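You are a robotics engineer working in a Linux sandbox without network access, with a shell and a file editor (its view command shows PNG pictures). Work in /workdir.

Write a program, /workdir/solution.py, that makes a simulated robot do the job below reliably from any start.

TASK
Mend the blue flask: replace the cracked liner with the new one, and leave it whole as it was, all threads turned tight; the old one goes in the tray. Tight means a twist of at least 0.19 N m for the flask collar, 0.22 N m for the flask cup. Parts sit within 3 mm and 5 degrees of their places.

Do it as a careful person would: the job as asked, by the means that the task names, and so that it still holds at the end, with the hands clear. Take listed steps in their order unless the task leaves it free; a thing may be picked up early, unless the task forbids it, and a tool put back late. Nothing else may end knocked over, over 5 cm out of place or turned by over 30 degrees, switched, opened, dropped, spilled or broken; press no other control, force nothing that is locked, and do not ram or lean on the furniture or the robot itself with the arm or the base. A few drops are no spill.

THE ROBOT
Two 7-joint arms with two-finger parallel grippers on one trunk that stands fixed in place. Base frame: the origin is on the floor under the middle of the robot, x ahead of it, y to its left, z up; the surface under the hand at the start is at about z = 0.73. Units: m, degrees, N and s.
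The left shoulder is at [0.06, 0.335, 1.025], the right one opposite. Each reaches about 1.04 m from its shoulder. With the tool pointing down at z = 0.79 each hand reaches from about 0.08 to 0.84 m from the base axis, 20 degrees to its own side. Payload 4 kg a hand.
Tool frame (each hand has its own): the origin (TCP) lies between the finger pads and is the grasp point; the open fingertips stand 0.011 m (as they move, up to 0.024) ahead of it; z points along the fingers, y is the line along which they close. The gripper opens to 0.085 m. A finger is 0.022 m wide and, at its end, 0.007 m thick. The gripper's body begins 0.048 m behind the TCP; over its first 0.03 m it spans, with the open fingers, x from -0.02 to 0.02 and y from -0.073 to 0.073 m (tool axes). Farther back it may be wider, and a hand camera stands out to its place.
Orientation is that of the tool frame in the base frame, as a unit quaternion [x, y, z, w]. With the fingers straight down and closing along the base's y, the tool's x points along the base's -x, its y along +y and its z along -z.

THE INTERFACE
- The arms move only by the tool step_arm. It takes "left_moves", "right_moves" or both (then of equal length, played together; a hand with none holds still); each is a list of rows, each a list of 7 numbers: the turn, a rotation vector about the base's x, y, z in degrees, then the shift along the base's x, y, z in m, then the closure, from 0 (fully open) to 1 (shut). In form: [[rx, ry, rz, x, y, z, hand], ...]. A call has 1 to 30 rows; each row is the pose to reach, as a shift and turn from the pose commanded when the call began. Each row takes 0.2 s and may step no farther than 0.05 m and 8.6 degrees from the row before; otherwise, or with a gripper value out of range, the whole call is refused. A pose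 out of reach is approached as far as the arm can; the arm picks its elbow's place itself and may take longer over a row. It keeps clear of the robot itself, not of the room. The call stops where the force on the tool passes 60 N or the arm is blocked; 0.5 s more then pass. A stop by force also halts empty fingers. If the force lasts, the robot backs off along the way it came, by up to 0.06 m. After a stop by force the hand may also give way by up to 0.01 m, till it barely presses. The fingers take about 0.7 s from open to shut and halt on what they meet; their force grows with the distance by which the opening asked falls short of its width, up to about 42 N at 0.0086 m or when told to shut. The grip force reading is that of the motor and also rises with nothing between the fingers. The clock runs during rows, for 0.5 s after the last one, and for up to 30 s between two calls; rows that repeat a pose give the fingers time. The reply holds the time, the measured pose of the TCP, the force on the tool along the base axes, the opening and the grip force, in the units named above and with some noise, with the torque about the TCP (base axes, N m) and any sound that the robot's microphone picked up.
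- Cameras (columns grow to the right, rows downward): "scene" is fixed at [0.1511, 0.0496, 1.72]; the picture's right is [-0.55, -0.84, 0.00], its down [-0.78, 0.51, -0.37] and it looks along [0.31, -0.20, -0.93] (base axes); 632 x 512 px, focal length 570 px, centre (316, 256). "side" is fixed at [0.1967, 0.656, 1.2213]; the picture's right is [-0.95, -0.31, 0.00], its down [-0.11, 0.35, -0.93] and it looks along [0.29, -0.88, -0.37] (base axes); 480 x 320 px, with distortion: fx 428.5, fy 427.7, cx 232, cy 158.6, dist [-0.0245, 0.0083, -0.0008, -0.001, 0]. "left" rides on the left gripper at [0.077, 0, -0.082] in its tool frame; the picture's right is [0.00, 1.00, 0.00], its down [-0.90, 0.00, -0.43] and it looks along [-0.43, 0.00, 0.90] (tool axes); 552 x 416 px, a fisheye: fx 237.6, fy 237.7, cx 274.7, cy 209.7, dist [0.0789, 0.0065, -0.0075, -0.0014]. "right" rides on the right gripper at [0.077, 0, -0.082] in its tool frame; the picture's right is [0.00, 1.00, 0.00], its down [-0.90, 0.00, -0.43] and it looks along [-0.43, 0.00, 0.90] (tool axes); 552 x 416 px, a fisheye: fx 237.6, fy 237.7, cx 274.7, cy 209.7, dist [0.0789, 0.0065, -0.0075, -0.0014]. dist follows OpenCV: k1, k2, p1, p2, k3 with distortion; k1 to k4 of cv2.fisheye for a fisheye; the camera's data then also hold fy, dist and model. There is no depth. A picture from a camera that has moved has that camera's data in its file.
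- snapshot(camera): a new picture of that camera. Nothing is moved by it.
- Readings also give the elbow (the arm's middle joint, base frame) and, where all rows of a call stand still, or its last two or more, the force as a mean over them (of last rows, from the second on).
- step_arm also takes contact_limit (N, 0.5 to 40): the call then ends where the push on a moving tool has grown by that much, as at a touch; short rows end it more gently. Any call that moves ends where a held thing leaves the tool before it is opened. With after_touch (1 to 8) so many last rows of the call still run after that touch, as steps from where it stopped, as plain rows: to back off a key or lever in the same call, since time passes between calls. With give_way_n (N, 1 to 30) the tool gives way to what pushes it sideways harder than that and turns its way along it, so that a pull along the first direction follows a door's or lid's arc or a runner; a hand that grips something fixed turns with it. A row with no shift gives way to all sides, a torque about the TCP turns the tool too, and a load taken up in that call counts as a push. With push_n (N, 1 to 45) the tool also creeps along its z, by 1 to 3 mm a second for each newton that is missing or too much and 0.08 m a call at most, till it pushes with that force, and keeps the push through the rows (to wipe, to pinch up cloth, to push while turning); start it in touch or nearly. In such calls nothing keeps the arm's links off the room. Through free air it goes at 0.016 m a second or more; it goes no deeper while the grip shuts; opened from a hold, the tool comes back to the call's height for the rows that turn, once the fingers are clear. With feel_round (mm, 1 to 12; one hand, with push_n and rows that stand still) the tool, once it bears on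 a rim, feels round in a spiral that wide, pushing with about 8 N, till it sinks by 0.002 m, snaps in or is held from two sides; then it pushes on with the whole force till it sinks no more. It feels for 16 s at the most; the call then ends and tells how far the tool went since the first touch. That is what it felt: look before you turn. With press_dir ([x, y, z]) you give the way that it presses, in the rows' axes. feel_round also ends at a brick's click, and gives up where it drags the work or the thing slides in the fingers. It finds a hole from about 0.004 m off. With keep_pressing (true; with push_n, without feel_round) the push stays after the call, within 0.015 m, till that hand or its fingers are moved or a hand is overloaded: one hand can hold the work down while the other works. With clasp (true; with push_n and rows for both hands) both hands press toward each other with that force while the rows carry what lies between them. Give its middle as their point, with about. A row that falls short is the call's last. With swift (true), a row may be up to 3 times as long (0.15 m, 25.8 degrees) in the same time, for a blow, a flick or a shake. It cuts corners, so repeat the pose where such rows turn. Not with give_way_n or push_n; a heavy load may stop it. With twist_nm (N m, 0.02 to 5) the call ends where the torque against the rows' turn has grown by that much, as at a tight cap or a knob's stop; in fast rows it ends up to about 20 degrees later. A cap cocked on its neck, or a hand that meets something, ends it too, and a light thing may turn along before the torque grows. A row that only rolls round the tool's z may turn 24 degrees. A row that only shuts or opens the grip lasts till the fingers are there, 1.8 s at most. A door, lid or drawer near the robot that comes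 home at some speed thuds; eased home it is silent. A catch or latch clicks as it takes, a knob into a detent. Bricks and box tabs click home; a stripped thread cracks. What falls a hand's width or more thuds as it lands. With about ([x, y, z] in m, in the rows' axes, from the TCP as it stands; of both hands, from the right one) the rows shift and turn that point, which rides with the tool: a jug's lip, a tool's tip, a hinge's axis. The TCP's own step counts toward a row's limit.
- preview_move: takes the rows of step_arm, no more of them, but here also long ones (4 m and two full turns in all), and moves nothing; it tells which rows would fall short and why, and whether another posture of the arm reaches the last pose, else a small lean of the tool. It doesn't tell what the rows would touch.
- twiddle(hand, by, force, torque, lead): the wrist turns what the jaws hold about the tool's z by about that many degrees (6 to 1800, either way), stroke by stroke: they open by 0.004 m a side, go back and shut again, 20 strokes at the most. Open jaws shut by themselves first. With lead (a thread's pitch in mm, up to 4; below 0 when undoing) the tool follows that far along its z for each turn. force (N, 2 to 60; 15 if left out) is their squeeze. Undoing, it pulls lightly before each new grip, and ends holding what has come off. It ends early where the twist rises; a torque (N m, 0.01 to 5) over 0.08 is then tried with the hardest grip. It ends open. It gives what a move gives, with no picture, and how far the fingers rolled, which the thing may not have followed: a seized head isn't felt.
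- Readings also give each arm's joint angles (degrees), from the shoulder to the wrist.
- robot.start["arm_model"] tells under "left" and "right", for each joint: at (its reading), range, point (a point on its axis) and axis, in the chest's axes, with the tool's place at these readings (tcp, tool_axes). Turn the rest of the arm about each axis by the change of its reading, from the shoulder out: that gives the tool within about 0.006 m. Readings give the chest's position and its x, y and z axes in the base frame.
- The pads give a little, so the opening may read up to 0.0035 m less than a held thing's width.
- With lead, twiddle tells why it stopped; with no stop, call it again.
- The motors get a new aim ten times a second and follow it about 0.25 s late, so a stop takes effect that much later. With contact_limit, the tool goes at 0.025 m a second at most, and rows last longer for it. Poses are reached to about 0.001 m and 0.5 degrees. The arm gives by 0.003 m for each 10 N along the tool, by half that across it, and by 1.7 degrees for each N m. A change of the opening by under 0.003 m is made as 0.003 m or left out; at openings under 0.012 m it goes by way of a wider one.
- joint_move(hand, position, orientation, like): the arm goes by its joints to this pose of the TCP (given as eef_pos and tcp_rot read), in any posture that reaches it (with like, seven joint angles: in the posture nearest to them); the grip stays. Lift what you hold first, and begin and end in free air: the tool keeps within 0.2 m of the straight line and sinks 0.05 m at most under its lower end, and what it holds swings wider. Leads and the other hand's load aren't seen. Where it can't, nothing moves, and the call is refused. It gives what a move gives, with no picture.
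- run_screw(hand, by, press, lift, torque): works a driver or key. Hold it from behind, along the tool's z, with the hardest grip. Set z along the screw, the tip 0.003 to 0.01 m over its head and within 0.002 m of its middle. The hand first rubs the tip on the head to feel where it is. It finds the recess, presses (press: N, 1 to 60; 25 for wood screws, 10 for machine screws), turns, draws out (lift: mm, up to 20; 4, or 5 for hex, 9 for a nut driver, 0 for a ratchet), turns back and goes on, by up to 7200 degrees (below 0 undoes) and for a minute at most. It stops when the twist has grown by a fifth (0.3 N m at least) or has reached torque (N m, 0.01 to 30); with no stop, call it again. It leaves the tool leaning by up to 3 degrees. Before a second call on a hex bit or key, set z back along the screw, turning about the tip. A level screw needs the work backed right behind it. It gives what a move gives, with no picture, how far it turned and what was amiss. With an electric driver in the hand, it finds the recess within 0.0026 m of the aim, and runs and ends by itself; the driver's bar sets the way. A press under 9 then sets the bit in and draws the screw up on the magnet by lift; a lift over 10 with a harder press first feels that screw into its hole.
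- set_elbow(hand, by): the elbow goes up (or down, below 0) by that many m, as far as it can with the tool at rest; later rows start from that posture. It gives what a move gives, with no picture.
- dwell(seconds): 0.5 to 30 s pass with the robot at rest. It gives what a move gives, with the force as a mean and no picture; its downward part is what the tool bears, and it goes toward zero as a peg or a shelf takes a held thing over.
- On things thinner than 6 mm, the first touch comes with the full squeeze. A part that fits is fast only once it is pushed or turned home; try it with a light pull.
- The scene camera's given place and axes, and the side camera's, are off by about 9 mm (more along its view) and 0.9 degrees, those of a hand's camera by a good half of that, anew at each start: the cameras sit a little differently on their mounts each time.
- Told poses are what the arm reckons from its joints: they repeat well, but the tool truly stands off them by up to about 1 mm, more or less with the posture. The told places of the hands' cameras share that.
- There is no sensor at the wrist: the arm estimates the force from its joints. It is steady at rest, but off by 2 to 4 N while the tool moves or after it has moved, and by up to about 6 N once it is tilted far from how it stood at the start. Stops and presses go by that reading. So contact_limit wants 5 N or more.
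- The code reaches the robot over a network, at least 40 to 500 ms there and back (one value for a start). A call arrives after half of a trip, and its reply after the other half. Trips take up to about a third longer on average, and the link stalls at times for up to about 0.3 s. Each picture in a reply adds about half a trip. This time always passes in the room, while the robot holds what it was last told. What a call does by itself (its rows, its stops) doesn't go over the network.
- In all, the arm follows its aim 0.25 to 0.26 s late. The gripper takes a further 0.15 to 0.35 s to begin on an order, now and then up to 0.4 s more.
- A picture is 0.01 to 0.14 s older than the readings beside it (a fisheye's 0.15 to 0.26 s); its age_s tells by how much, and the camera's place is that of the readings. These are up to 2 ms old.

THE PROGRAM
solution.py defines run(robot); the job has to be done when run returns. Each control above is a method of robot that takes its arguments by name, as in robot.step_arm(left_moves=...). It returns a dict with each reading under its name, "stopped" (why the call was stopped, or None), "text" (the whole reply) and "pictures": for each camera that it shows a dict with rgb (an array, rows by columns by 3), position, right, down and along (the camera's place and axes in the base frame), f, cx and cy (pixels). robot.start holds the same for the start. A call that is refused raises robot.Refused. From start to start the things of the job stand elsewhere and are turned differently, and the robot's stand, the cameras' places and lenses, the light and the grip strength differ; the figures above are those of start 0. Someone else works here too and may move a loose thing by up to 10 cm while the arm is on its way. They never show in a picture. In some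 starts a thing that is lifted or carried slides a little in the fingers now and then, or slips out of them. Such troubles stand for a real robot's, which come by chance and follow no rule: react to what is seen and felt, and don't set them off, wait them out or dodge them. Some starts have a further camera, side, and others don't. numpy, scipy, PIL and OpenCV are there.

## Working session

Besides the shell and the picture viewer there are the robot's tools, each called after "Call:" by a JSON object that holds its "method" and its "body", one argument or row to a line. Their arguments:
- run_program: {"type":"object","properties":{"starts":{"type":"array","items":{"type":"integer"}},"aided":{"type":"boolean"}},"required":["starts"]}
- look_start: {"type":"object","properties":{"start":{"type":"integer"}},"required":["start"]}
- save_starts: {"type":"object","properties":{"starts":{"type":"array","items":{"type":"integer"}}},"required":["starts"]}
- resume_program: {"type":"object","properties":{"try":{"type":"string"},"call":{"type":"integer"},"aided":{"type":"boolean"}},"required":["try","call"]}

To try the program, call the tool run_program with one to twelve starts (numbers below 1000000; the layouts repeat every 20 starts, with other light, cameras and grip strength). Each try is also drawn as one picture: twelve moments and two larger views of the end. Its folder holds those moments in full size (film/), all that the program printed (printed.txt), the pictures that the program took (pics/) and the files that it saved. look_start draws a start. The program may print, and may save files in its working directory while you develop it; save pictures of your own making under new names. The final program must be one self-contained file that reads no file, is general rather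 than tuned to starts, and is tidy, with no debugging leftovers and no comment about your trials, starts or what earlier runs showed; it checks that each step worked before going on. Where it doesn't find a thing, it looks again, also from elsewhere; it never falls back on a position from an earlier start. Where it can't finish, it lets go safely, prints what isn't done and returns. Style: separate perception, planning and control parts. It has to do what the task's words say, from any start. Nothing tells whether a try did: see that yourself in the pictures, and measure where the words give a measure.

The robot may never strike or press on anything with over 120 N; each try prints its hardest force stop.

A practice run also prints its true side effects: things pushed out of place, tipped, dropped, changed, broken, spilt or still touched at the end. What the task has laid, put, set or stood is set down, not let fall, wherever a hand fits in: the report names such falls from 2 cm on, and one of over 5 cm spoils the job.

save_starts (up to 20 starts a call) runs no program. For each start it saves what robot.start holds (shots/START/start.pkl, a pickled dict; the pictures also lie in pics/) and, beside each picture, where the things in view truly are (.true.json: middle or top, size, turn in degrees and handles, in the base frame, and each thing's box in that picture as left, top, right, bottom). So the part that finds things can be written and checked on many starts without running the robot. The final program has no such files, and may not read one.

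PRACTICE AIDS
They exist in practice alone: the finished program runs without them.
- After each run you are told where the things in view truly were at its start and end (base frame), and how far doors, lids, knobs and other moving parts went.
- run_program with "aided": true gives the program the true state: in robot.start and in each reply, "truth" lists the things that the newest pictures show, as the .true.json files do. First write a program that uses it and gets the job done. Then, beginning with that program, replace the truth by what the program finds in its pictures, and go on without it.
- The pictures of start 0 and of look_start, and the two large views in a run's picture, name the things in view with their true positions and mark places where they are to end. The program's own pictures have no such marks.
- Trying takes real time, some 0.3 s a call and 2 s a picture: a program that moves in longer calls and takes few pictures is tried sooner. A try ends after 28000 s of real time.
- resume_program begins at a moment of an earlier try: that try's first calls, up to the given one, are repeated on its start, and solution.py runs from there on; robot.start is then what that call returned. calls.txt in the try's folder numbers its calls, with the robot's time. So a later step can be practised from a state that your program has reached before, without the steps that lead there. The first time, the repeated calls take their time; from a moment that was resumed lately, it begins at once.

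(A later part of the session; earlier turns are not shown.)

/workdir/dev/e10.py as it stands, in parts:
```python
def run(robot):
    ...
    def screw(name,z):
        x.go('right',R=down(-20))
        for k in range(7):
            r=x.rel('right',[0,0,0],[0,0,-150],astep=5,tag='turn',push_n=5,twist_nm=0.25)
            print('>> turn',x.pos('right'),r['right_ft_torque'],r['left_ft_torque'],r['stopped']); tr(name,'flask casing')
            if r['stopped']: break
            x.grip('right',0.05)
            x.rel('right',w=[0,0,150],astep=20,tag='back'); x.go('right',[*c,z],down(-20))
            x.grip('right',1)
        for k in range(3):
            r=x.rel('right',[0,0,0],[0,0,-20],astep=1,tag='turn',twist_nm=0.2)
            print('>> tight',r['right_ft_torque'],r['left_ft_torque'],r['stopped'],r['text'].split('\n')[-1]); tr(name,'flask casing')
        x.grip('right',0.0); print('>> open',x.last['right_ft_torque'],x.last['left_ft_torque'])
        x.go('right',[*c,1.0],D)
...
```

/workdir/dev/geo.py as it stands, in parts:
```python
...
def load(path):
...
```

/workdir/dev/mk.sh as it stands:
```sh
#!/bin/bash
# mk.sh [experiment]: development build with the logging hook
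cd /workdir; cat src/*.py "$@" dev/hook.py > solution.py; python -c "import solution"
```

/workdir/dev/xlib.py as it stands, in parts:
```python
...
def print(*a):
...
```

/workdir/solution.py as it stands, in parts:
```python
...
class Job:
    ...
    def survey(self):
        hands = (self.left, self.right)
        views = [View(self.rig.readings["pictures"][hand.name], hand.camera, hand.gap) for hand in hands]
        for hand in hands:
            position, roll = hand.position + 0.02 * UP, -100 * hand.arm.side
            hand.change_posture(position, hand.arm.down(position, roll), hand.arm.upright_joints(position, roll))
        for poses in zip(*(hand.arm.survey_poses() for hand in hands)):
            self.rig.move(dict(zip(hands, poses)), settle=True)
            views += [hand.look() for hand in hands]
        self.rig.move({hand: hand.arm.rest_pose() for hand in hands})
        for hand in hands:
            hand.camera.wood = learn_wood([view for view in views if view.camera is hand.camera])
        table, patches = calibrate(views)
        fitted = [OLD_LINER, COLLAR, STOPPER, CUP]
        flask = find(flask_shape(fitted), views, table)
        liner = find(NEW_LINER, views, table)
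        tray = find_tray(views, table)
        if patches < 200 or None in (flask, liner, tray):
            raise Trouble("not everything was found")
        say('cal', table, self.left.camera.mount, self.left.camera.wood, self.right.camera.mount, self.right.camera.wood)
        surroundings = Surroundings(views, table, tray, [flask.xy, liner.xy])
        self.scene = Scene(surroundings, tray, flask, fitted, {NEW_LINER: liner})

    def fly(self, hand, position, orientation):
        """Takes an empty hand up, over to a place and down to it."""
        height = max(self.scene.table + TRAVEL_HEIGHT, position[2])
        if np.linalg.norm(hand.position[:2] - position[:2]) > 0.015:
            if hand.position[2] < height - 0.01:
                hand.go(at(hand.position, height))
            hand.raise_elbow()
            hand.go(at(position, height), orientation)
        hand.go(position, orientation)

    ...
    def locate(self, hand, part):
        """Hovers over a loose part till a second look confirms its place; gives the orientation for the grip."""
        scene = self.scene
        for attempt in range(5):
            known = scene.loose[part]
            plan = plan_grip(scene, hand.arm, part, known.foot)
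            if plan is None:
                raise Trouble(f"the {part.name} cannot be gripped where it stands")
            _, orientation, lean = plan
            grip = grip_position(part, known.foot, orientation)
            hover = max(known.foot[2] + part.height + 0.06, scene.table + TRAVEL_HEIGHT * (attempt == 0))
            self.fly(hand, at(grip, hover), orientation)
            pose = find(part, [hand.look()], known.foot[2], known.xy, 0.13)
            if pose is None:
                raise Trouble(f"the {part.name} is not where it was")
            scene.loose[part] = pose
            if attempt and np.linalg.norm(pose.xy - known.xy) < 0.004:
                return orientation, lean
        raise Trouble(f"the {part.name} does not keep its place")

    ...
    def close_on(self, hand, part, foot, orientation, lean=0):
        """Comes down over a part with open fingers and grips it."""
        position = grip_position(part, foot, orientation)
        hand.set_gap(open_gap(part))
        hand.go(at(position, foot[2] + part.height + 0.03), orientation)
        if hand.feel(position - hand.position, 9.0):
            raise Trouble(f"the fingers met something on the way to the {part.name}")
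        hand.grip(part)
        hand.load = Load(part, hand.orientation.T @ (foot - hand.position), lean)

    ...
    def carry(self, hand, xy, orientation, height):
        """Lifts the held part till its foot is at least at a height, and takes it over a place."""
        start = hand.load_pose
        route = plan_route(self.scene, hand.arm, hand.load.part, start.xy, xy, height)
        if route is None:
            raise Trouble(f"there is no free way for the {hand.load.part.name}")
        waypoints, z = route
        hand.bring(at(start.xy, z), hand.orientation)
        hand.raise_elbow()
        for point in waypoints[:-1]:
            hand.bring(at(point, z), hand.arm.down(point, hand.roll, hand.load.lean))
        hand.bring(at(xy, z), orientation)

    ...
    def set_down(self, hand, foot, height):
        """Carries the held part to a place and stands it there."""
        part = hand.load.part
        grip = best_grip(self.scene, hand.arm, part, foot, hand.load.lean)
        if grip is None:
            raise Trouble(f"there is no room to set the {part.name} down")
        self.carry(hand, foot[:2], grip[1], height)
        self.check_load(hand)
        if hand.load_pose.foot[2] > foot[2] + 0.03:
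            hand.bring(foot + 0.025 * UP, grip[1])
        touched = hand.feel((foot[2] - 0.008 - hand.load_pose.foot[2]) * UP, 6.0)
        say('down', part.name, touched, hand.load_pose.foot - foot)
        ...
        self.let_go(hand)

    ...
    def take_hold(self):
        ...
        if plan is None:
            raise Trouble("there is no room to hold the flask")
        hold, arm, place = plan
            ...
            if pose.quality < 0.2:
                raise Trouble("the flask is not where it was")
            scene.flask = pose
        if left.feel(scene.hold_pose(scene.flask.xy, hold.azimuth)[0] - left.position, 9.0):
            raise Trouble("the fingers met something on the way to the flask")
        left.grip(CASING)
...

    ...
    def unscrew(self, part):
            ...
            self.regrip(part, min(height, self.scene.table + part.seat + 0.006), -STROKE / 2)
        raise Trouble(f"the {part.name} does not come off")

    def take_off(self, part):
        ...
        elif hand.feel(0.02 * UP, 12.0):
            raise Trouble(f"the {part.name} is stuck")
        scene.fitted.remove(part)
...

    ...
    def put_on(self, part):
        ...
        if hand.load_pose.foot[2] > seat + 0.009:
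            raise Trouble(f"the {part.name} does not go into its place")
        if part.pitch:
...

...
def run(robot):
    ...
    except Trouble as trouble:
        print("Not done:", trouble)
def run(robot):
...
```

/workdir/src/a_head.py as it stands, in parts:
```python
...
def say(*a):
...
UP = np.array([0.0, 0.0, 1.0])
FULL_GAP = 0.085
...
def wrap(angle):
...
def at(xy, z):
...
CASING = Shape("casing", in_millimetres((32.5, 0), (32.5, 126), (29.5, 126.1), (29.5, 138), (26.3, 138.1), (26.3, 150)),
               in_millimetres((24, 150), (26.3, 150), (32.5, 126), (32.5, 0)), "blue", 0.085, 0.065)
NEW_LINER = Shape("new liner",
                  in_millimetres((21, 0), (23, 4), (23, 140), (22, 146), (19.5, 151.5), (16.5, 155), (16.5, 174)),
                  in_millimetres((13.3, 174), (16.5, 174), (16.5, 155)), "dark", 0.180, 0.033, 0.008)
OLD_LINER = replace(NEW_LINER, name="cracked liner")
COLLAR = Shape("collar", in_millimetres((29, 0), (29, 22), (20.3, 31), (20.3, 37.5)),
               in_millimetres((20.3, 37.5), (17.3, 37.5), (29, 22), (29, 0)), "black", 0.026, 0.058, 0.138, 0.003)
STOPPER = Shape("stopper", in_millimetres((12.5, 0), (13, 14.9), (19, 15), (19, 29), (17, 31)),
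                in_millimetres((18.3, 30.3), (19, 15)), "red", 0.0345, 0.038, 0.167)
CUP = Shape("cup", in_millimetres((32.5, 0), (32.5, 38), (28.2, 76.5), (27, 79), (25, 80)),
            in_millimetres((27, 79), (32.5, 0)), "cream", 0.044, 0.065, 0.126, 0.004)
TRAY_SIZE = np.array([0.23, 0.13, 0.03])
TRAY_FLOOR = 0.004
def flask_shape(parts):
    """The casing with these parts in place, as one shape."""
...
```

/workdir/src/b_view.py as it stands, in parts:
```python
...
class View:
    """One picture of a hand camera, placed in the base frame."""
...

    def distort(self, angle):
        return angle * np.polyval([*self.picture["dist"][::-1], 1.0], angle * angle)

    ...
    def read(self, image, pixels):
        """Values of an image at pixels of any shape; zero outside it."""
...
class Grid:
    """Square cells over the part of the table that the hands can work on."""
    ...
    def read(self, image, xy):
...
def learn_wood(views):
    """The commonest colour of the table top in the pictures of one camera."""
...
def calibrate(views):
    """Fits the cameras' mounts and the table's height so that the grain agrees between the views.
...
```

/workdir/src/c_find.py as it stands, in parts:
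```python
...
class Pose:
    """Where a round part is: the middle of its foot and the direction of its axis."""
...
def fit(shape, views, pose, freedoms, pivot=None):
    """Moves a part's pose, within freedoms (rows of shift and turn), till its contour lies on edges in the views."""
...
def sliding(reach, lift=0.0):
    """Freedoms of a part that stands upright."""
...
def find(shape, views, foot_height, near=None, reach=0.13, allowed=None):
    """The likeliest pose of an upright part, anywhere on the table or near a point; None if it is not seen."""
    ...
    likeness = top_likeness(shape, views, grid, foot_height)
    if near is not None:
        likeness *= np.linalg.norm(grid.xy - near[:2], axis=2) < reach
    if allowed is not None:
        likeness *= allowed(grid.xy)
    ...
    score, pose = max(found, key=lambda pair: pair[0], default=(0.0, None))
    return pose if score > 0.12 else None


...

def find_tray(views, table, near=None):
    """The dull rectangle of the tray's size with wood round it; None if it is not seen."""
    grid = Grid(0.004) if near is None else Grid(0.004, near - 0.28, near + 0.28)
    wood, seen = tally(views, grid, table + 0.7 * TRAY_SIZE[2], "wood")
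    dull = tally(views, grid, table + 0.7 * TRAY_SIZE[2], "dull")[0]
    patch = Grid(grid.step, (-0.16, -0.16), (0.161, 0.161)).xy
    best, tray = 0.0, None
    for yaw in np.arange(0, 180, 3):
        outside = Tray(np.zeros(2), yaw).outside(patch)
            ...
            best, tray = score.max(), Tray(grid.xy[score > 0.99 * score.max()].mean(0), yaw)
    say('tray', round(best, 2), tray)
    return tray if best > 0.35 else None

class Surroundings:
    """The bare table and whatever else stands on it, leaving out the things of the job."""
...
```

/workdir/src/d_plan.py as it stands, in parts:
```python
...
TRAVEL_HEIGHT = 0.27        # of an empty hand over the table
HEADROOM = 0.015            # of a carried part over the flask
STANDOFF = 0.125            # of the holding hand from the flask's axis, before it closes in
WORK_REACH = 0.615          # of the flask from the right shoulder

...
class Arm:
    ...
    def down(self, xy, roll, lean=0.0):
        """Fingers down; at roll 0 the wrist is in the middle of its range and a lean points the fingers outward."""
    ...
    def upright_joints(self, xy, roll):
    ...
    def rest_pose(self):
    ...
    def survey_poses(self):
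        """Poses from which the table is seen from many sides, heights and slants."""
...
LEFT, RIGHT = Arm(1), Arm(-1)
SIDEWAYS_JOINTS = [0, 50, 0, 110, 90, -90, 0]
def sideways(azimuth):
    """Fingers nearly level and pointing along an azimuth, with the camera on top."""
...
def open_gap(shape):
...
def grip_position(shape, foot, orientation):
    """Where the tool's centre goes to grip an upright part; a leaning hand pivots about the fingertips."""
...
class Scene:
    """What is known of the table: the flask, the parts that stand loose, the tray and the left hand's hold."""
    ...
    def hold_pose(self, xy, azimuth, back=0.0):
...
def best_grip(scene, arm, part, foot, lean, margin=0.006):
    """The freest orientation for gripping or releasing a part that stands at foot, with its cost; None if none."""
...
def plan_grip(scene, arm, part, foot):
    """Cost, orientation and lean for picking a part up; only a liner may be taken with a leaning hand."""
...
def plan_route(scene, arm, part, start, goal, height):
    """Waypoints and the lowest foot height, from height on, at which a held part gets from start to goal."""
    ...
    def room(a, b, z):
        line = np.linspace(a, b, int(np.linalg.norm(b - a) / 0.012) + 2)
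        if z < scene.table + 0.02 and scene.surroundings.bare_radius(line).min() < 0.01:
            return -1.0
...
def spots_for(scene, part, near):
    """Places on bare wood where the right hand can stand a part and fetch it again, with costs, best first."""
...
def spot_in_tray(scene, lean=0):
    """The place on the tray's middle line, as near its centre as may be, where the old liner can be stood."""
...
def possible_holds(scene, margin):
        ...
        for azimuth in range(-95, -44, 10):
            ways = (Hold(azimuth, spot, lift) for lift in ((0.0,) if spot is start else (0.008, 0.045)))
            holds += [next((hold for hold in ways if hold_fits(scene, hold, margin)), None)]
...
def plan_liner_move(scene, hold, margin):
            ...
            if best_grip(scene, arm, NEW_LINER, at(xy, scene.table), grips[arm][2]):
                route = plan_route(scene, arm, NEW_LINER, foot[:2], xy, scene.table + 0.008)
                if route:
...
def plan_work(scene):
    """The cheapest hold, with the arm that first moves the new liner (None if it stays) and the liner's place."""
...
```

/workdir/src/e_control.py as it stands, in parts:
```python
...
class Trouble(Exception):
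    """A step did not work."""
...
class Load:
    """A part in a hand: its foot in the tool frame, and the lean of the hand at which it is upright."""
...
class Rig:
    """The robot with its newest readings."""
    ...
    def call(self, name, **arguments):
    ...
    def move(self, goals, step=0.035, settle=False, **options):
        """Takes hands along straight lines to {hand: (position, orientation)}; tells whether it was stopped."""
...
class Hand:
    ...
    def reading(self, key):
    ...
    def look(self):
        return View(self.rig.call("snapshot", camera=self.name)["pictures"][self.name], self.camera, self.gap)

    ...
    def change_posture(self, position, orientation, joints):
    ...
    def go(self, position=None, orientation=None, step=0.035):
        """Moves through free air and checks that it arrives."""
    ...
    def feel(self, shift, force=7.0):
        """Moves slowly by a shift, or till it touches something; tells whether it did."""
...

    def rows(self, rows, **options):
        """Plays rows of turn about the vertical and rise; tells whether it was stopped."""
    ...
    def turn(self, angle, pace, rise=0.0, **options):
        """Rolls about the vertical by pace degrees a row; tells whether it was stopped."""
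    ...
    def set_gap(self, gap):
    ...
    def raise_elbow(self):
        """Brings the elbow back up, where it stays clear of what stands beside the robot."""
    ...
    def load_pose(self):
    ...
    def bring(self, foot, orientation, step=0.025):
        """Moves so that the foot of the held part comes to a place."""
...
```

```bash
cd /workdir; python - <<'EOF'
p='src/a_head.py'; s=open(p).read()
s=s.replace("TRAY_SIZE =","ASSEMBLY = (NEW_LINER, COLLAR, STOPPER, CUP)\nTHREAD_LENGTH = 0.006\nTRAY_SIZE =")
open(p,'w').write(s)

p='src/b_view.py'; s=open(p).read()
s=s.replace('''    def distort(self, angle):''','''    def trim(self, shift):
        """Corrects the camera's mount so that what this view shows appears moved by a shift."""
        self.camera.mount[3:] += self.told_axes @ shift
        self.place(self.camera.mount)

    def distort(self, angle):''')
open(p,'w').write(s)

p='src/c_find.py'; s=open(p).read()
s=s.replace("return pose if score > 0.12 else None","return pose if score > 0.2 else None")
s=s.replace('''def find_tray(views, table, near=None):
    """The dull rectangle of the tray's size with wood round it; None if it is not seen."""
    grid = Grid(0.004) if near is None else Grid(0.004, near - 0.28, near + 0.28)
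''','''def find_tray(views, table, known=None):
    """The dull rectangle of the tray's size with wood round it; known if nothing fits clearly better."""
    grid = Grid(0.004) if known is None else Grid(0.004, known.xy - 0.28, known.xy + 0.28)
''')
s=s.replace('''    best, tray = 0.0, None
''','''    best, tray, to_beat = 0.0, None, 0.35 if known is None else 0.6
''')
s=s.replace('''        if near is not None:
            score *= np.linalg.norm(grid.xy - near, axis=2) < 0.13
        if score.max() > best:''','''        if known is not None:
            distance = np.linalg.norm(grid.xy - known.xy, axis=2)
            score *= distance < 0.13
            if abs(wrap(2 * (yaw - known.yaw))) < 10:
                to_beat = max(to_beat, 1.25 * score[distance < 0.008].max())
        if score.max() > best:''')
s=s.replace('''    say('tray', round(best, 2), tray)
    return tray if best > 0.35 else None''','''    say('tray', round(best, 2), round(to_beat, 2), tray)
    return tray if best > to_beat else known''')
open(p,'w').write(s)

p='src/d_plan.py'; s=open(p).read()
s=s.replace("HEADROOM = 0.015 ","HEADROOM = 0.025 ")
s=s.replace("STANDOFF = 0.125 ","LOW_CARRY = 0.015           # of a part that is only shifted on the table\nSTANDOFF = 0.125 ")
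s=s.replace("WORK_REACH = 0.615 ","WORK_REACH = 0.61  ")
s=s.replace("(0.008, 0.045)","(LOW_CARRY, 0.05)").replace("scene.table + 0.008","scene.table + LOW_CARRY").replace("z < scene.table + 0.02 and","z < scene.table + 0.025 and")
open(p,'w').write(s)

p='src/e_control.py'; s=open(p).read()
s=s.replace('''    def rows(self, rows''','''    def feel_round(self, width):
        """Presses on and searches in a small spiral for the way down."""
        self.rows([(0, 0)] * 2, push_n=8, feel_round=1000 * width)

    def rows(self, rows''')
open(p,'w').write(s)
EOF
cat > src/f_job.py <<'EOF'


# ======================================================================================
# The job
# ======================================================================================

STROKE = 210.0              # of the wrist when it turns a thread
TIGHT = 0.45                # N m, with a wide margin over what either thread needs


class Job:
    def __init__(self, robot):
        self.rig = Rig(robot)
        self.left, self.right = self.rig.left, self.rig.right
        self.scene, self.home = None, None

    # ---- looking

    def survey(self):
        hands = (self.left, self.right)
        views = [View(self.rig.readings["pictures"][hand.name], hand.camera, hand.gap) for hand in hands]
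        for hand in hands:
            position, roll = hand.position + 0.02 * UP, -100 * hand.arm.side
            hand.change_posture(position, hand.arm.down(position, roll), hand.arm.upright_joints(position, roll))
        for poses in zip(*(hand.arm.survey_poses() for hand in hands)):
            self.rig.move(dict(zip(hands, poses)), settle=True)
            views += [hand.look() for hand in hands]
        self.rig.move({hand: hand.arm.rest_pose() for hand in hands})
        for hand in hands:
            hand.camera.wood = learn_wood([view for view in views if view.camera is hand.camera])
        table, patches = calibrate(views)
        fitted = [OLD_LINER, COLLAR, STOPPER, CUP]
        flask = find(flask_shape(fitted), views, table)
        liner = find(NEW_LINER, views, table)
        tray = find_tray(views, table)
        if patches < 200 or None in (flask, liner, tray):
            raise Trouble("not everything was found")
        say('cal', table, self.left.camera.mount, self.left.camera.wood, self.right.camera.mount, self.right.camera.wood)
        surroundings = Surroundings(views, table, tray, [flask.xy, liner.xy])
        self.scene = Scene(surroundings, tray, flask, fitted, {NEW_LINER: liner})

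    def watch(self, views):
        """Follows the things that have been moved, as far as the views show them; tells whether any was."""
        scene = self.scene
        tray = find_tray(views, scene.table, scene.tray)
        moved, scene.tray = tray is not scene.tray, tray
        for part, known in list(scene.loose.items()):
            pose = find(part, views, known.foot[2], known.xy)
            if pose and np.linalg.norm(pose.xy - known.xy) > 0.01:
                scene.loose[part], moved = pose, True
                say('MOVED', part.name, known.xy, pose.xy)
        if scene.hold is None:
            pose = find(flask_shape(scene.fitted), views, scene.table, scene.flask.xy)
            if pose and np.linalg.norm(pose.xy - scene.flask.xy) > 0.01:
                say('MOVED flask', scene.flask.xy, pose.xy)
                scene.flask, moved = pose, True
        return moved

    def fly(self, hand, position, orientation):
        """Takes an empty hand up, over to a place and down to it."""
        height = max(self.scene.table + TRAVEL_HEIGHT, position[2])
        if np.linalg.norm(hand.position[:2] - position[:2]) > 0.015:
            if hand.position[2] < height - 0.01:
                hand.go(at(hand.position, height))
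            hand.raise_elbow()
            hand.go(at(position, height), orientation)
        if np.linalg.norm(hand.position - position) > 0.003 or abs(hand.orientation - orientation).max() > 0.02:
            hand.go(position, orientation)

    def measure_flask(self):
        """Finds the held flask's axis from two opposite sides, which cancels and corrects the camera's error."""
        scene, hand, views = self.scene, self.right, []
        shape = flask_shape(scene.fitted)
        above = at(scene.flask.xy, scene.table + TRAVEL_HEIGHT - 0.01)
        for roll in (90, -90):
            self.fly(hand, above, RIGHT.down(above, roll))
            views.append(hand.look())
        first, second = (fit(shape, [view], scene.flask, sliding(0.006)) for view in views)
        say('flask', [p.name for p in scene.fitted], first.xy, second.xy, round(first.quality, 2), round(second.quality, 2))
        if min(first.quality, second.quality) < 0.2 or np.linalg.norm(first.xy - second.xy) > 0.008:
            raise Trouble("the flask does not look as it should")
        scene.flask = Pose((first.foot + second.foot) / 2, UP)
        views[0].trim(scene.flask.foot - first.foot)
        views[1].place(hand.camera.mount)
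        self.watch(views)

    def seat_error(self, part):
        """How far a part stands above its place on the flask, as the holding hand's camera sees it."""
        seat = self.scene.flask.foot + part.seat * UP
        pose = fit(part, [self.left.look()], Pose(seat + 0.007 * UP, UP), sliding(0.002, 0.010))
        say('height', part.name, pose.foot - seat, round(pose.quality, 2))
        return pose.foot[2] - seat[2]

    def locate(self, hand, part):
        """Hovers over a loose part till a second look confirms its place; gives the orientation for the grip."""
        scene = self.scene
        for attempt in range(5):
            known = scene.loose[part]
            plan = plan_grip(scene, hand.arm, part, known.foot)
            if plan is None:
                raise Trouble(f"the {part.name} cannot be gripped where it stands")
            _, orientation, lean = plan
            grip = grip_position(part, known.foot, orientation)
            hover = max(known.foot[2] + part.height + 0.07, scene.table + TRAVEL_HEIGHT * (attempt == 0))
            self.fly(hand, at(grip, hover), orientation)
            pose = find(part, [hand.look()], known.foot[2], known.xy, 0.13)
            if pose is None:
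                raise Trouble(f"the {part.name} is not where it was")
            scene.loose[part] = pose
            if attempt and np.linalg.norm(pose.xy - known.xy) < 0.004:
                return orientation, lean
        raise Trouble(f"the {part.name} does not keep its place")

    # ---- moving parts

    def close_on(self, hand, part, foot, orientation, lean=0):
        """Comes down over a part with open fingers and grips it."""
        position = grip_position(part, foot, orientation)
        hand.set_gap(open_gap(part))
        hand.go(at(position, foot[2] + part.height + 0.03), orientation)
        if hand.feel(position - hand.position, 9.0):
            raise Trouble(f"the fingers met something on the way to the {part.name}")
        hand.grip(part)
        hand.load = Load(part, hand.orientation.T @ (foot - hand.position) * (1, 0, 1), lean)

    def pick_up(self, hand, part):
        orientation, lean = self.locate(hand, part)
        self.close_on(hand, part, self.scene.loose[part].foot, orientation, lean)
        del self.scene.loose[part]

    def carry(self, hand, xy, orientation, height):
        """Lifts the held part till its foot is at least at a height, and takes it over a place."""
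        start = hand.load_pose
        route = plan_route(self.scene, hand.arm, hand.load.part, start.xy, xy, height)
        if route is None:
            raise Trouble(f"there is no free way for the {hand.load.part.name}")
        waypoints, z = route
        hand.bring(at(start.xy, z), hand.orientation)
        hand.raise_elbow()
        for point in waypoints[:-1]:
            hand.bring(at(point, z), hand.arm.down(point, hand.roll, hand.load.lean))
        hand.bring(at(xy, z), orientation)

    def let_go(self, hand):
        hand.set_gap(open_gap(hand.load.part))
        hand.load = None
        hand.go(at(hand.position, max(self.scene.table + TRAVEL_HEIGHT, hand.position[2] + 0.04)))

    def set_down(self, hand, choose_place, height):
        """Carries the held part to a place that is seen to be free, and stands it there."""
        part = hand.load.part
        for _ in range(4):
            foot = choose_place()
            grip = foot is not None and best_grip(self.scene, hand.arm, part, foot, hand.load.lean)
            if not grip:
                raise Trouble(f"there is no room to set the {part.name} down")
            self.carry(hand, foot[:2], grip[1], height)
            if not self.watch([hand.look()]):
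                break
        if hand.load_pose.foot[2] > foot[2] + 0.05:
            hand.bring(foot + 0.04 * UP, grip[1])
        touched = hand.feel((foot[2] - 0.008 - hand.load_pose.foot[2]) * UP, 6.0)
        say('down', part.name, touched, hand.load_pose.foot - foot)
        self.scene.loose[part] = Pose(at(hand.load_pose.xy, foot[2]), UP)
        self.let_go(hand)

    # ---- holding the flask

    def take_hold(self):
        scene, left = self.scene, self.left
        plan = plan_work(scene)
        if plan is None:
            raise Trouble("there is no room to hold the flask")
        hold, arm, place = plan
        say('hold', hold, arm, place)
        if arm:
            hand = left if arm is LEFT else self.right
            self.pick_up(hand, NEW_LINER)
            self.set_down(hand, lambda: at(place, scene.table), scene.table + LOW_CARRY)
            hand.go(*arm.rest_pose())
            hand.set_gap(FULL_GAP)
        left.change_posture(np.array([0.42, 0.22, 1.10]), sideways(hold.azimuth), SIDEWAYS_JOINTS)
        position, orientation = scene.hold_pose(scene.flask.xy, hold.azimuth, STANDOFF)
        left.go(at(position, scene.table + TRAVEL_HEIGHT), orientation)
        if self.watch([self.right.look(), left.look()]):
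            raise Trouble("something has been moved")
        shape, views = flask_shape(scene.fitted), []
        for back in (STANDOFF, STANDOFF / 2):
            left.go(*scene.hold_pose(scene.flask.xy, hold.azimuth, back), step=0.025)
            views.append(left.look())
            pose = fit(shape, views, scene.flask, sliding(0.005))
            say('side', pose.foot, round(pose.quality, 2))
            if pose.quality < 0.2:
                raise Trouble("the flask is not where it was")
            scene.flask = pose
        if left.feel(scene.hold_pose(scene.flask.xy, hold.azimuth)[0] - left.position, 9.0):
            raise Trouble("the fingers met something on the way to the flask")
        left.grip(CASING)
        scene.hold, self.home = hold, scene.flask.xy
        if hold.lift:
            self.shift_flask(hold.spot)

    def shift_flask(self, xy):
        scene, left = self.scene, self.left
        shift = at(xy - scene.flask.xy, 0.0)
        low = left.position
        left.go(low + scene.hold.lift * UP, step=0.015)
        left.go(low + shift + scene.hold.lift * UP, step=0.015)
        left.look()
        touched = left.feel(-(scene.hold.lift + 0.006) * UP, 6.0)
        say('shift', touched, left.position - low - shift)
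        left.set_gap(FULL_GAP)
        left.go(*scene.hold_pose(xy, scene.hold.azimuth))
        left.grip(CASING)
        scene.flask = Pose(at(xy, scene.table), UP)

    def release_hold(self):
        scene, left = self.scene, self.left
        if scene.hold.lift:
            self.shift_flask(self.home)
        left.set_gap(FULL_GAP)
        position, orientation = scene.hold_pose(scene.flask.xy, scene.hold.azimuth, STANDOFF)
        left.go(position, orientation, step=0.02)
        left.look()
        left.go(at(position, scene.table + TRAVEL_HEIGHT + 0.05))
        scene.hold = None

    # ---- threads

    def regrip(self, part, undone, roll):
        """Opens, rolls the wrist and takes a threaded part again; undone is how far it stands from tight."""
        hand, lift = self.right, np.clip(part.pitch * undone / 360, 0, THREAD_LENGTH)
        position = self.scene.flask.foot + (part.seat + lift + part.grip_height) * UP
        hand.set_gap(open_gap(part))
        if not hand.load.lean and abs(roll - hand.roll) > 30:
            hand.turn(roll - hand.roll, 18)
        hand.go(position, RIGHT.down(position, roll))
        hand.grip(part)
        hand.load = Load(part, part.grip_height * UP, 0)

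    def unscrew(self, part):
        hand = self.right
        for undone in STROKE * np.arange(1, 9):
            if hand.turn(STROKE, 7.5, part.pitch * STROKE / 360):
                raise Trouble(f"the {part.name} does not turn")
            if part.pitch * (undone - 45) / 360 > THREAD_LENGTH:
                before = hand.position
                if not hand.feel(0.012 * UP, 7.0):
                    return
                say('still on', part.name, undone)
                hand.go(before)
            self.regrip(part, undone, -STROKE / 2)
        raise Trouble(f"the {part.name} does not come off")

    def twist(self, samples):
        """The torque between the two hands about the vertical, as both feel it."""
        total = 0.0
        for sample in range(samples):
            if sample:
                self.rig.call("dwell", seconds=0.5)
            total += self.right.reading("ft_torque")[2] - self.left.reading("ft_torque")[2]
        return total / (2 * samples)

    def tighten(self, slack):
        """Turns on in small steps; tells whether the twist is measured to be tight."""
        for _ in range(14):
            self.right.turn(-1.5, 1.5)
            say('tight', round(self.right.roll, 1), round(self.twist(1) - slack, 2))
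            if self.twist(1) - slack > TIGHT and self.twist(4) - slack > TIGHT:
                return True
        return False

    def screw_on(self, part):
        hand = self.right
        undone = 360 * THREAD_LENGTH / part.pitch
        self.regrip(part, undone, STROKE / 2)
        slack = self.twist(4)
        for _ in range(14):
            if hand.roll < 20 - STROKE / 2:
                self.regrip(part, undone, STROKE / 2)
            start, room = hand.roll, hand.roll + STROKE / 2
            angle, pace = (undone - 40, 7.2) if undone > 60 else (75, 2.5)
            stopped = hand.turn(-min(angle, room), pace, push_n=5, twist_nm=0.32)
            say('screw', part.name, stopped, round(undone - start + hand.roll), hand.position, round(slack, 2))
            if stopped and self.tighten(slack):
                say('TIGHT at', round(undone - start + hand.roll))
                return
            undone -= start - hand.roll
        raise Trouble(f"the {part.name} does not get tight")

    # ---- taking apart and putting together

    def take_off(self, part):
        scene, hand = self.scene, self.right
        self.measure_flask()
        foot = scene.flask.foot + part.seat * UP
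        self.close_on(hand, part, foot, RIGHT.down(foot, -STROKE / 2 if part.pitch else -90))
        if part.pitch:
            self.unscrew(part)
        elif hand.feel(0.02 * UP, 12.0):
            raise Trouble(f"the {part.name} is stuck")
        scene.fitted.remove(part)
        height = scene.table + flask_shape(scene.fitted).height + HEADROOM
        if part is OLD_LINER:
            self.set_down(hand, lambda: spot_in_tray(scene), height)
        else:
            self.set_down(hand, lambda: at(next(spots_for(scene, part, scene.flask.xy))[1], scene.table), height)

    def seat(self, part):
        """Lowers the held part into its place, feeling for the way in where it catches on a rim."""
        hand, seat = self.right, self.scene.table + part.seat
        for attempt in range(3):
            if attempt:
                hand.feel_round(0.002 + 0.002 * attempt)
            touched = hand.feel((seat - 0.006 - hand.load_pose.foot[2]) * UP, 6.0)
            say('seat', part.name, touched, hand.load_pose.foot - at(self.scene.flask.xy, seat))
            if hand.load_pose.foot[2] < seat + 0.03 and self.seat_error(part) < 0.003 + THREAD_LENGTH * (part.pitch > 0):
                return
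        raise Trouble(f"the {part.name} does not go into its place")

    def put_on(self, part):
        scene, hand = self.scene, self.right
        self.measure_flask()
        if not scene.fitted:
            view = self.left.look()
            pose = fit(CASING, [view], scene.flask, sliding(0.005, 0.004))
            say('left trim', scene.flask.foot - pose.foot, round(pose.quality, 2))
            view.trim(scene.flask.foot - pose.foot)
        self.pick_up(hand, part)
        orientation = RIGHT.down(scene.flask.xy, STROKE / 2 if part.pitch else 0, hand.load.lean)
        self.carry(hand, scene.flask.xy, orientation, scene.table + flask_shape(scene.fitted).height + HEADROOM)
        hand.look()
        self.seat(part)
        if part.pitch:
            self.screw_on(part)
        scene.fitted.append(part)
        self.let_go(hand)
        self.seat_error(part)

    def mend(self):
        self.survey()
        self.take_hold()
        for part in (CUP, STOPPER, COLLAR, OLD_LINER):
            self.take_off(part)
        for part in ASSEMBLY:
            self.put_on(part)
        self.right.go(*RIGHT.rest_pose())
        self.release_hold()


def run(robot):
    try:
        Job(robot).mend()
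    except Trouble as trouble:
        print("Not done:", trouble)
EOF
dev/mk.sh
```

```text
(no output)
```

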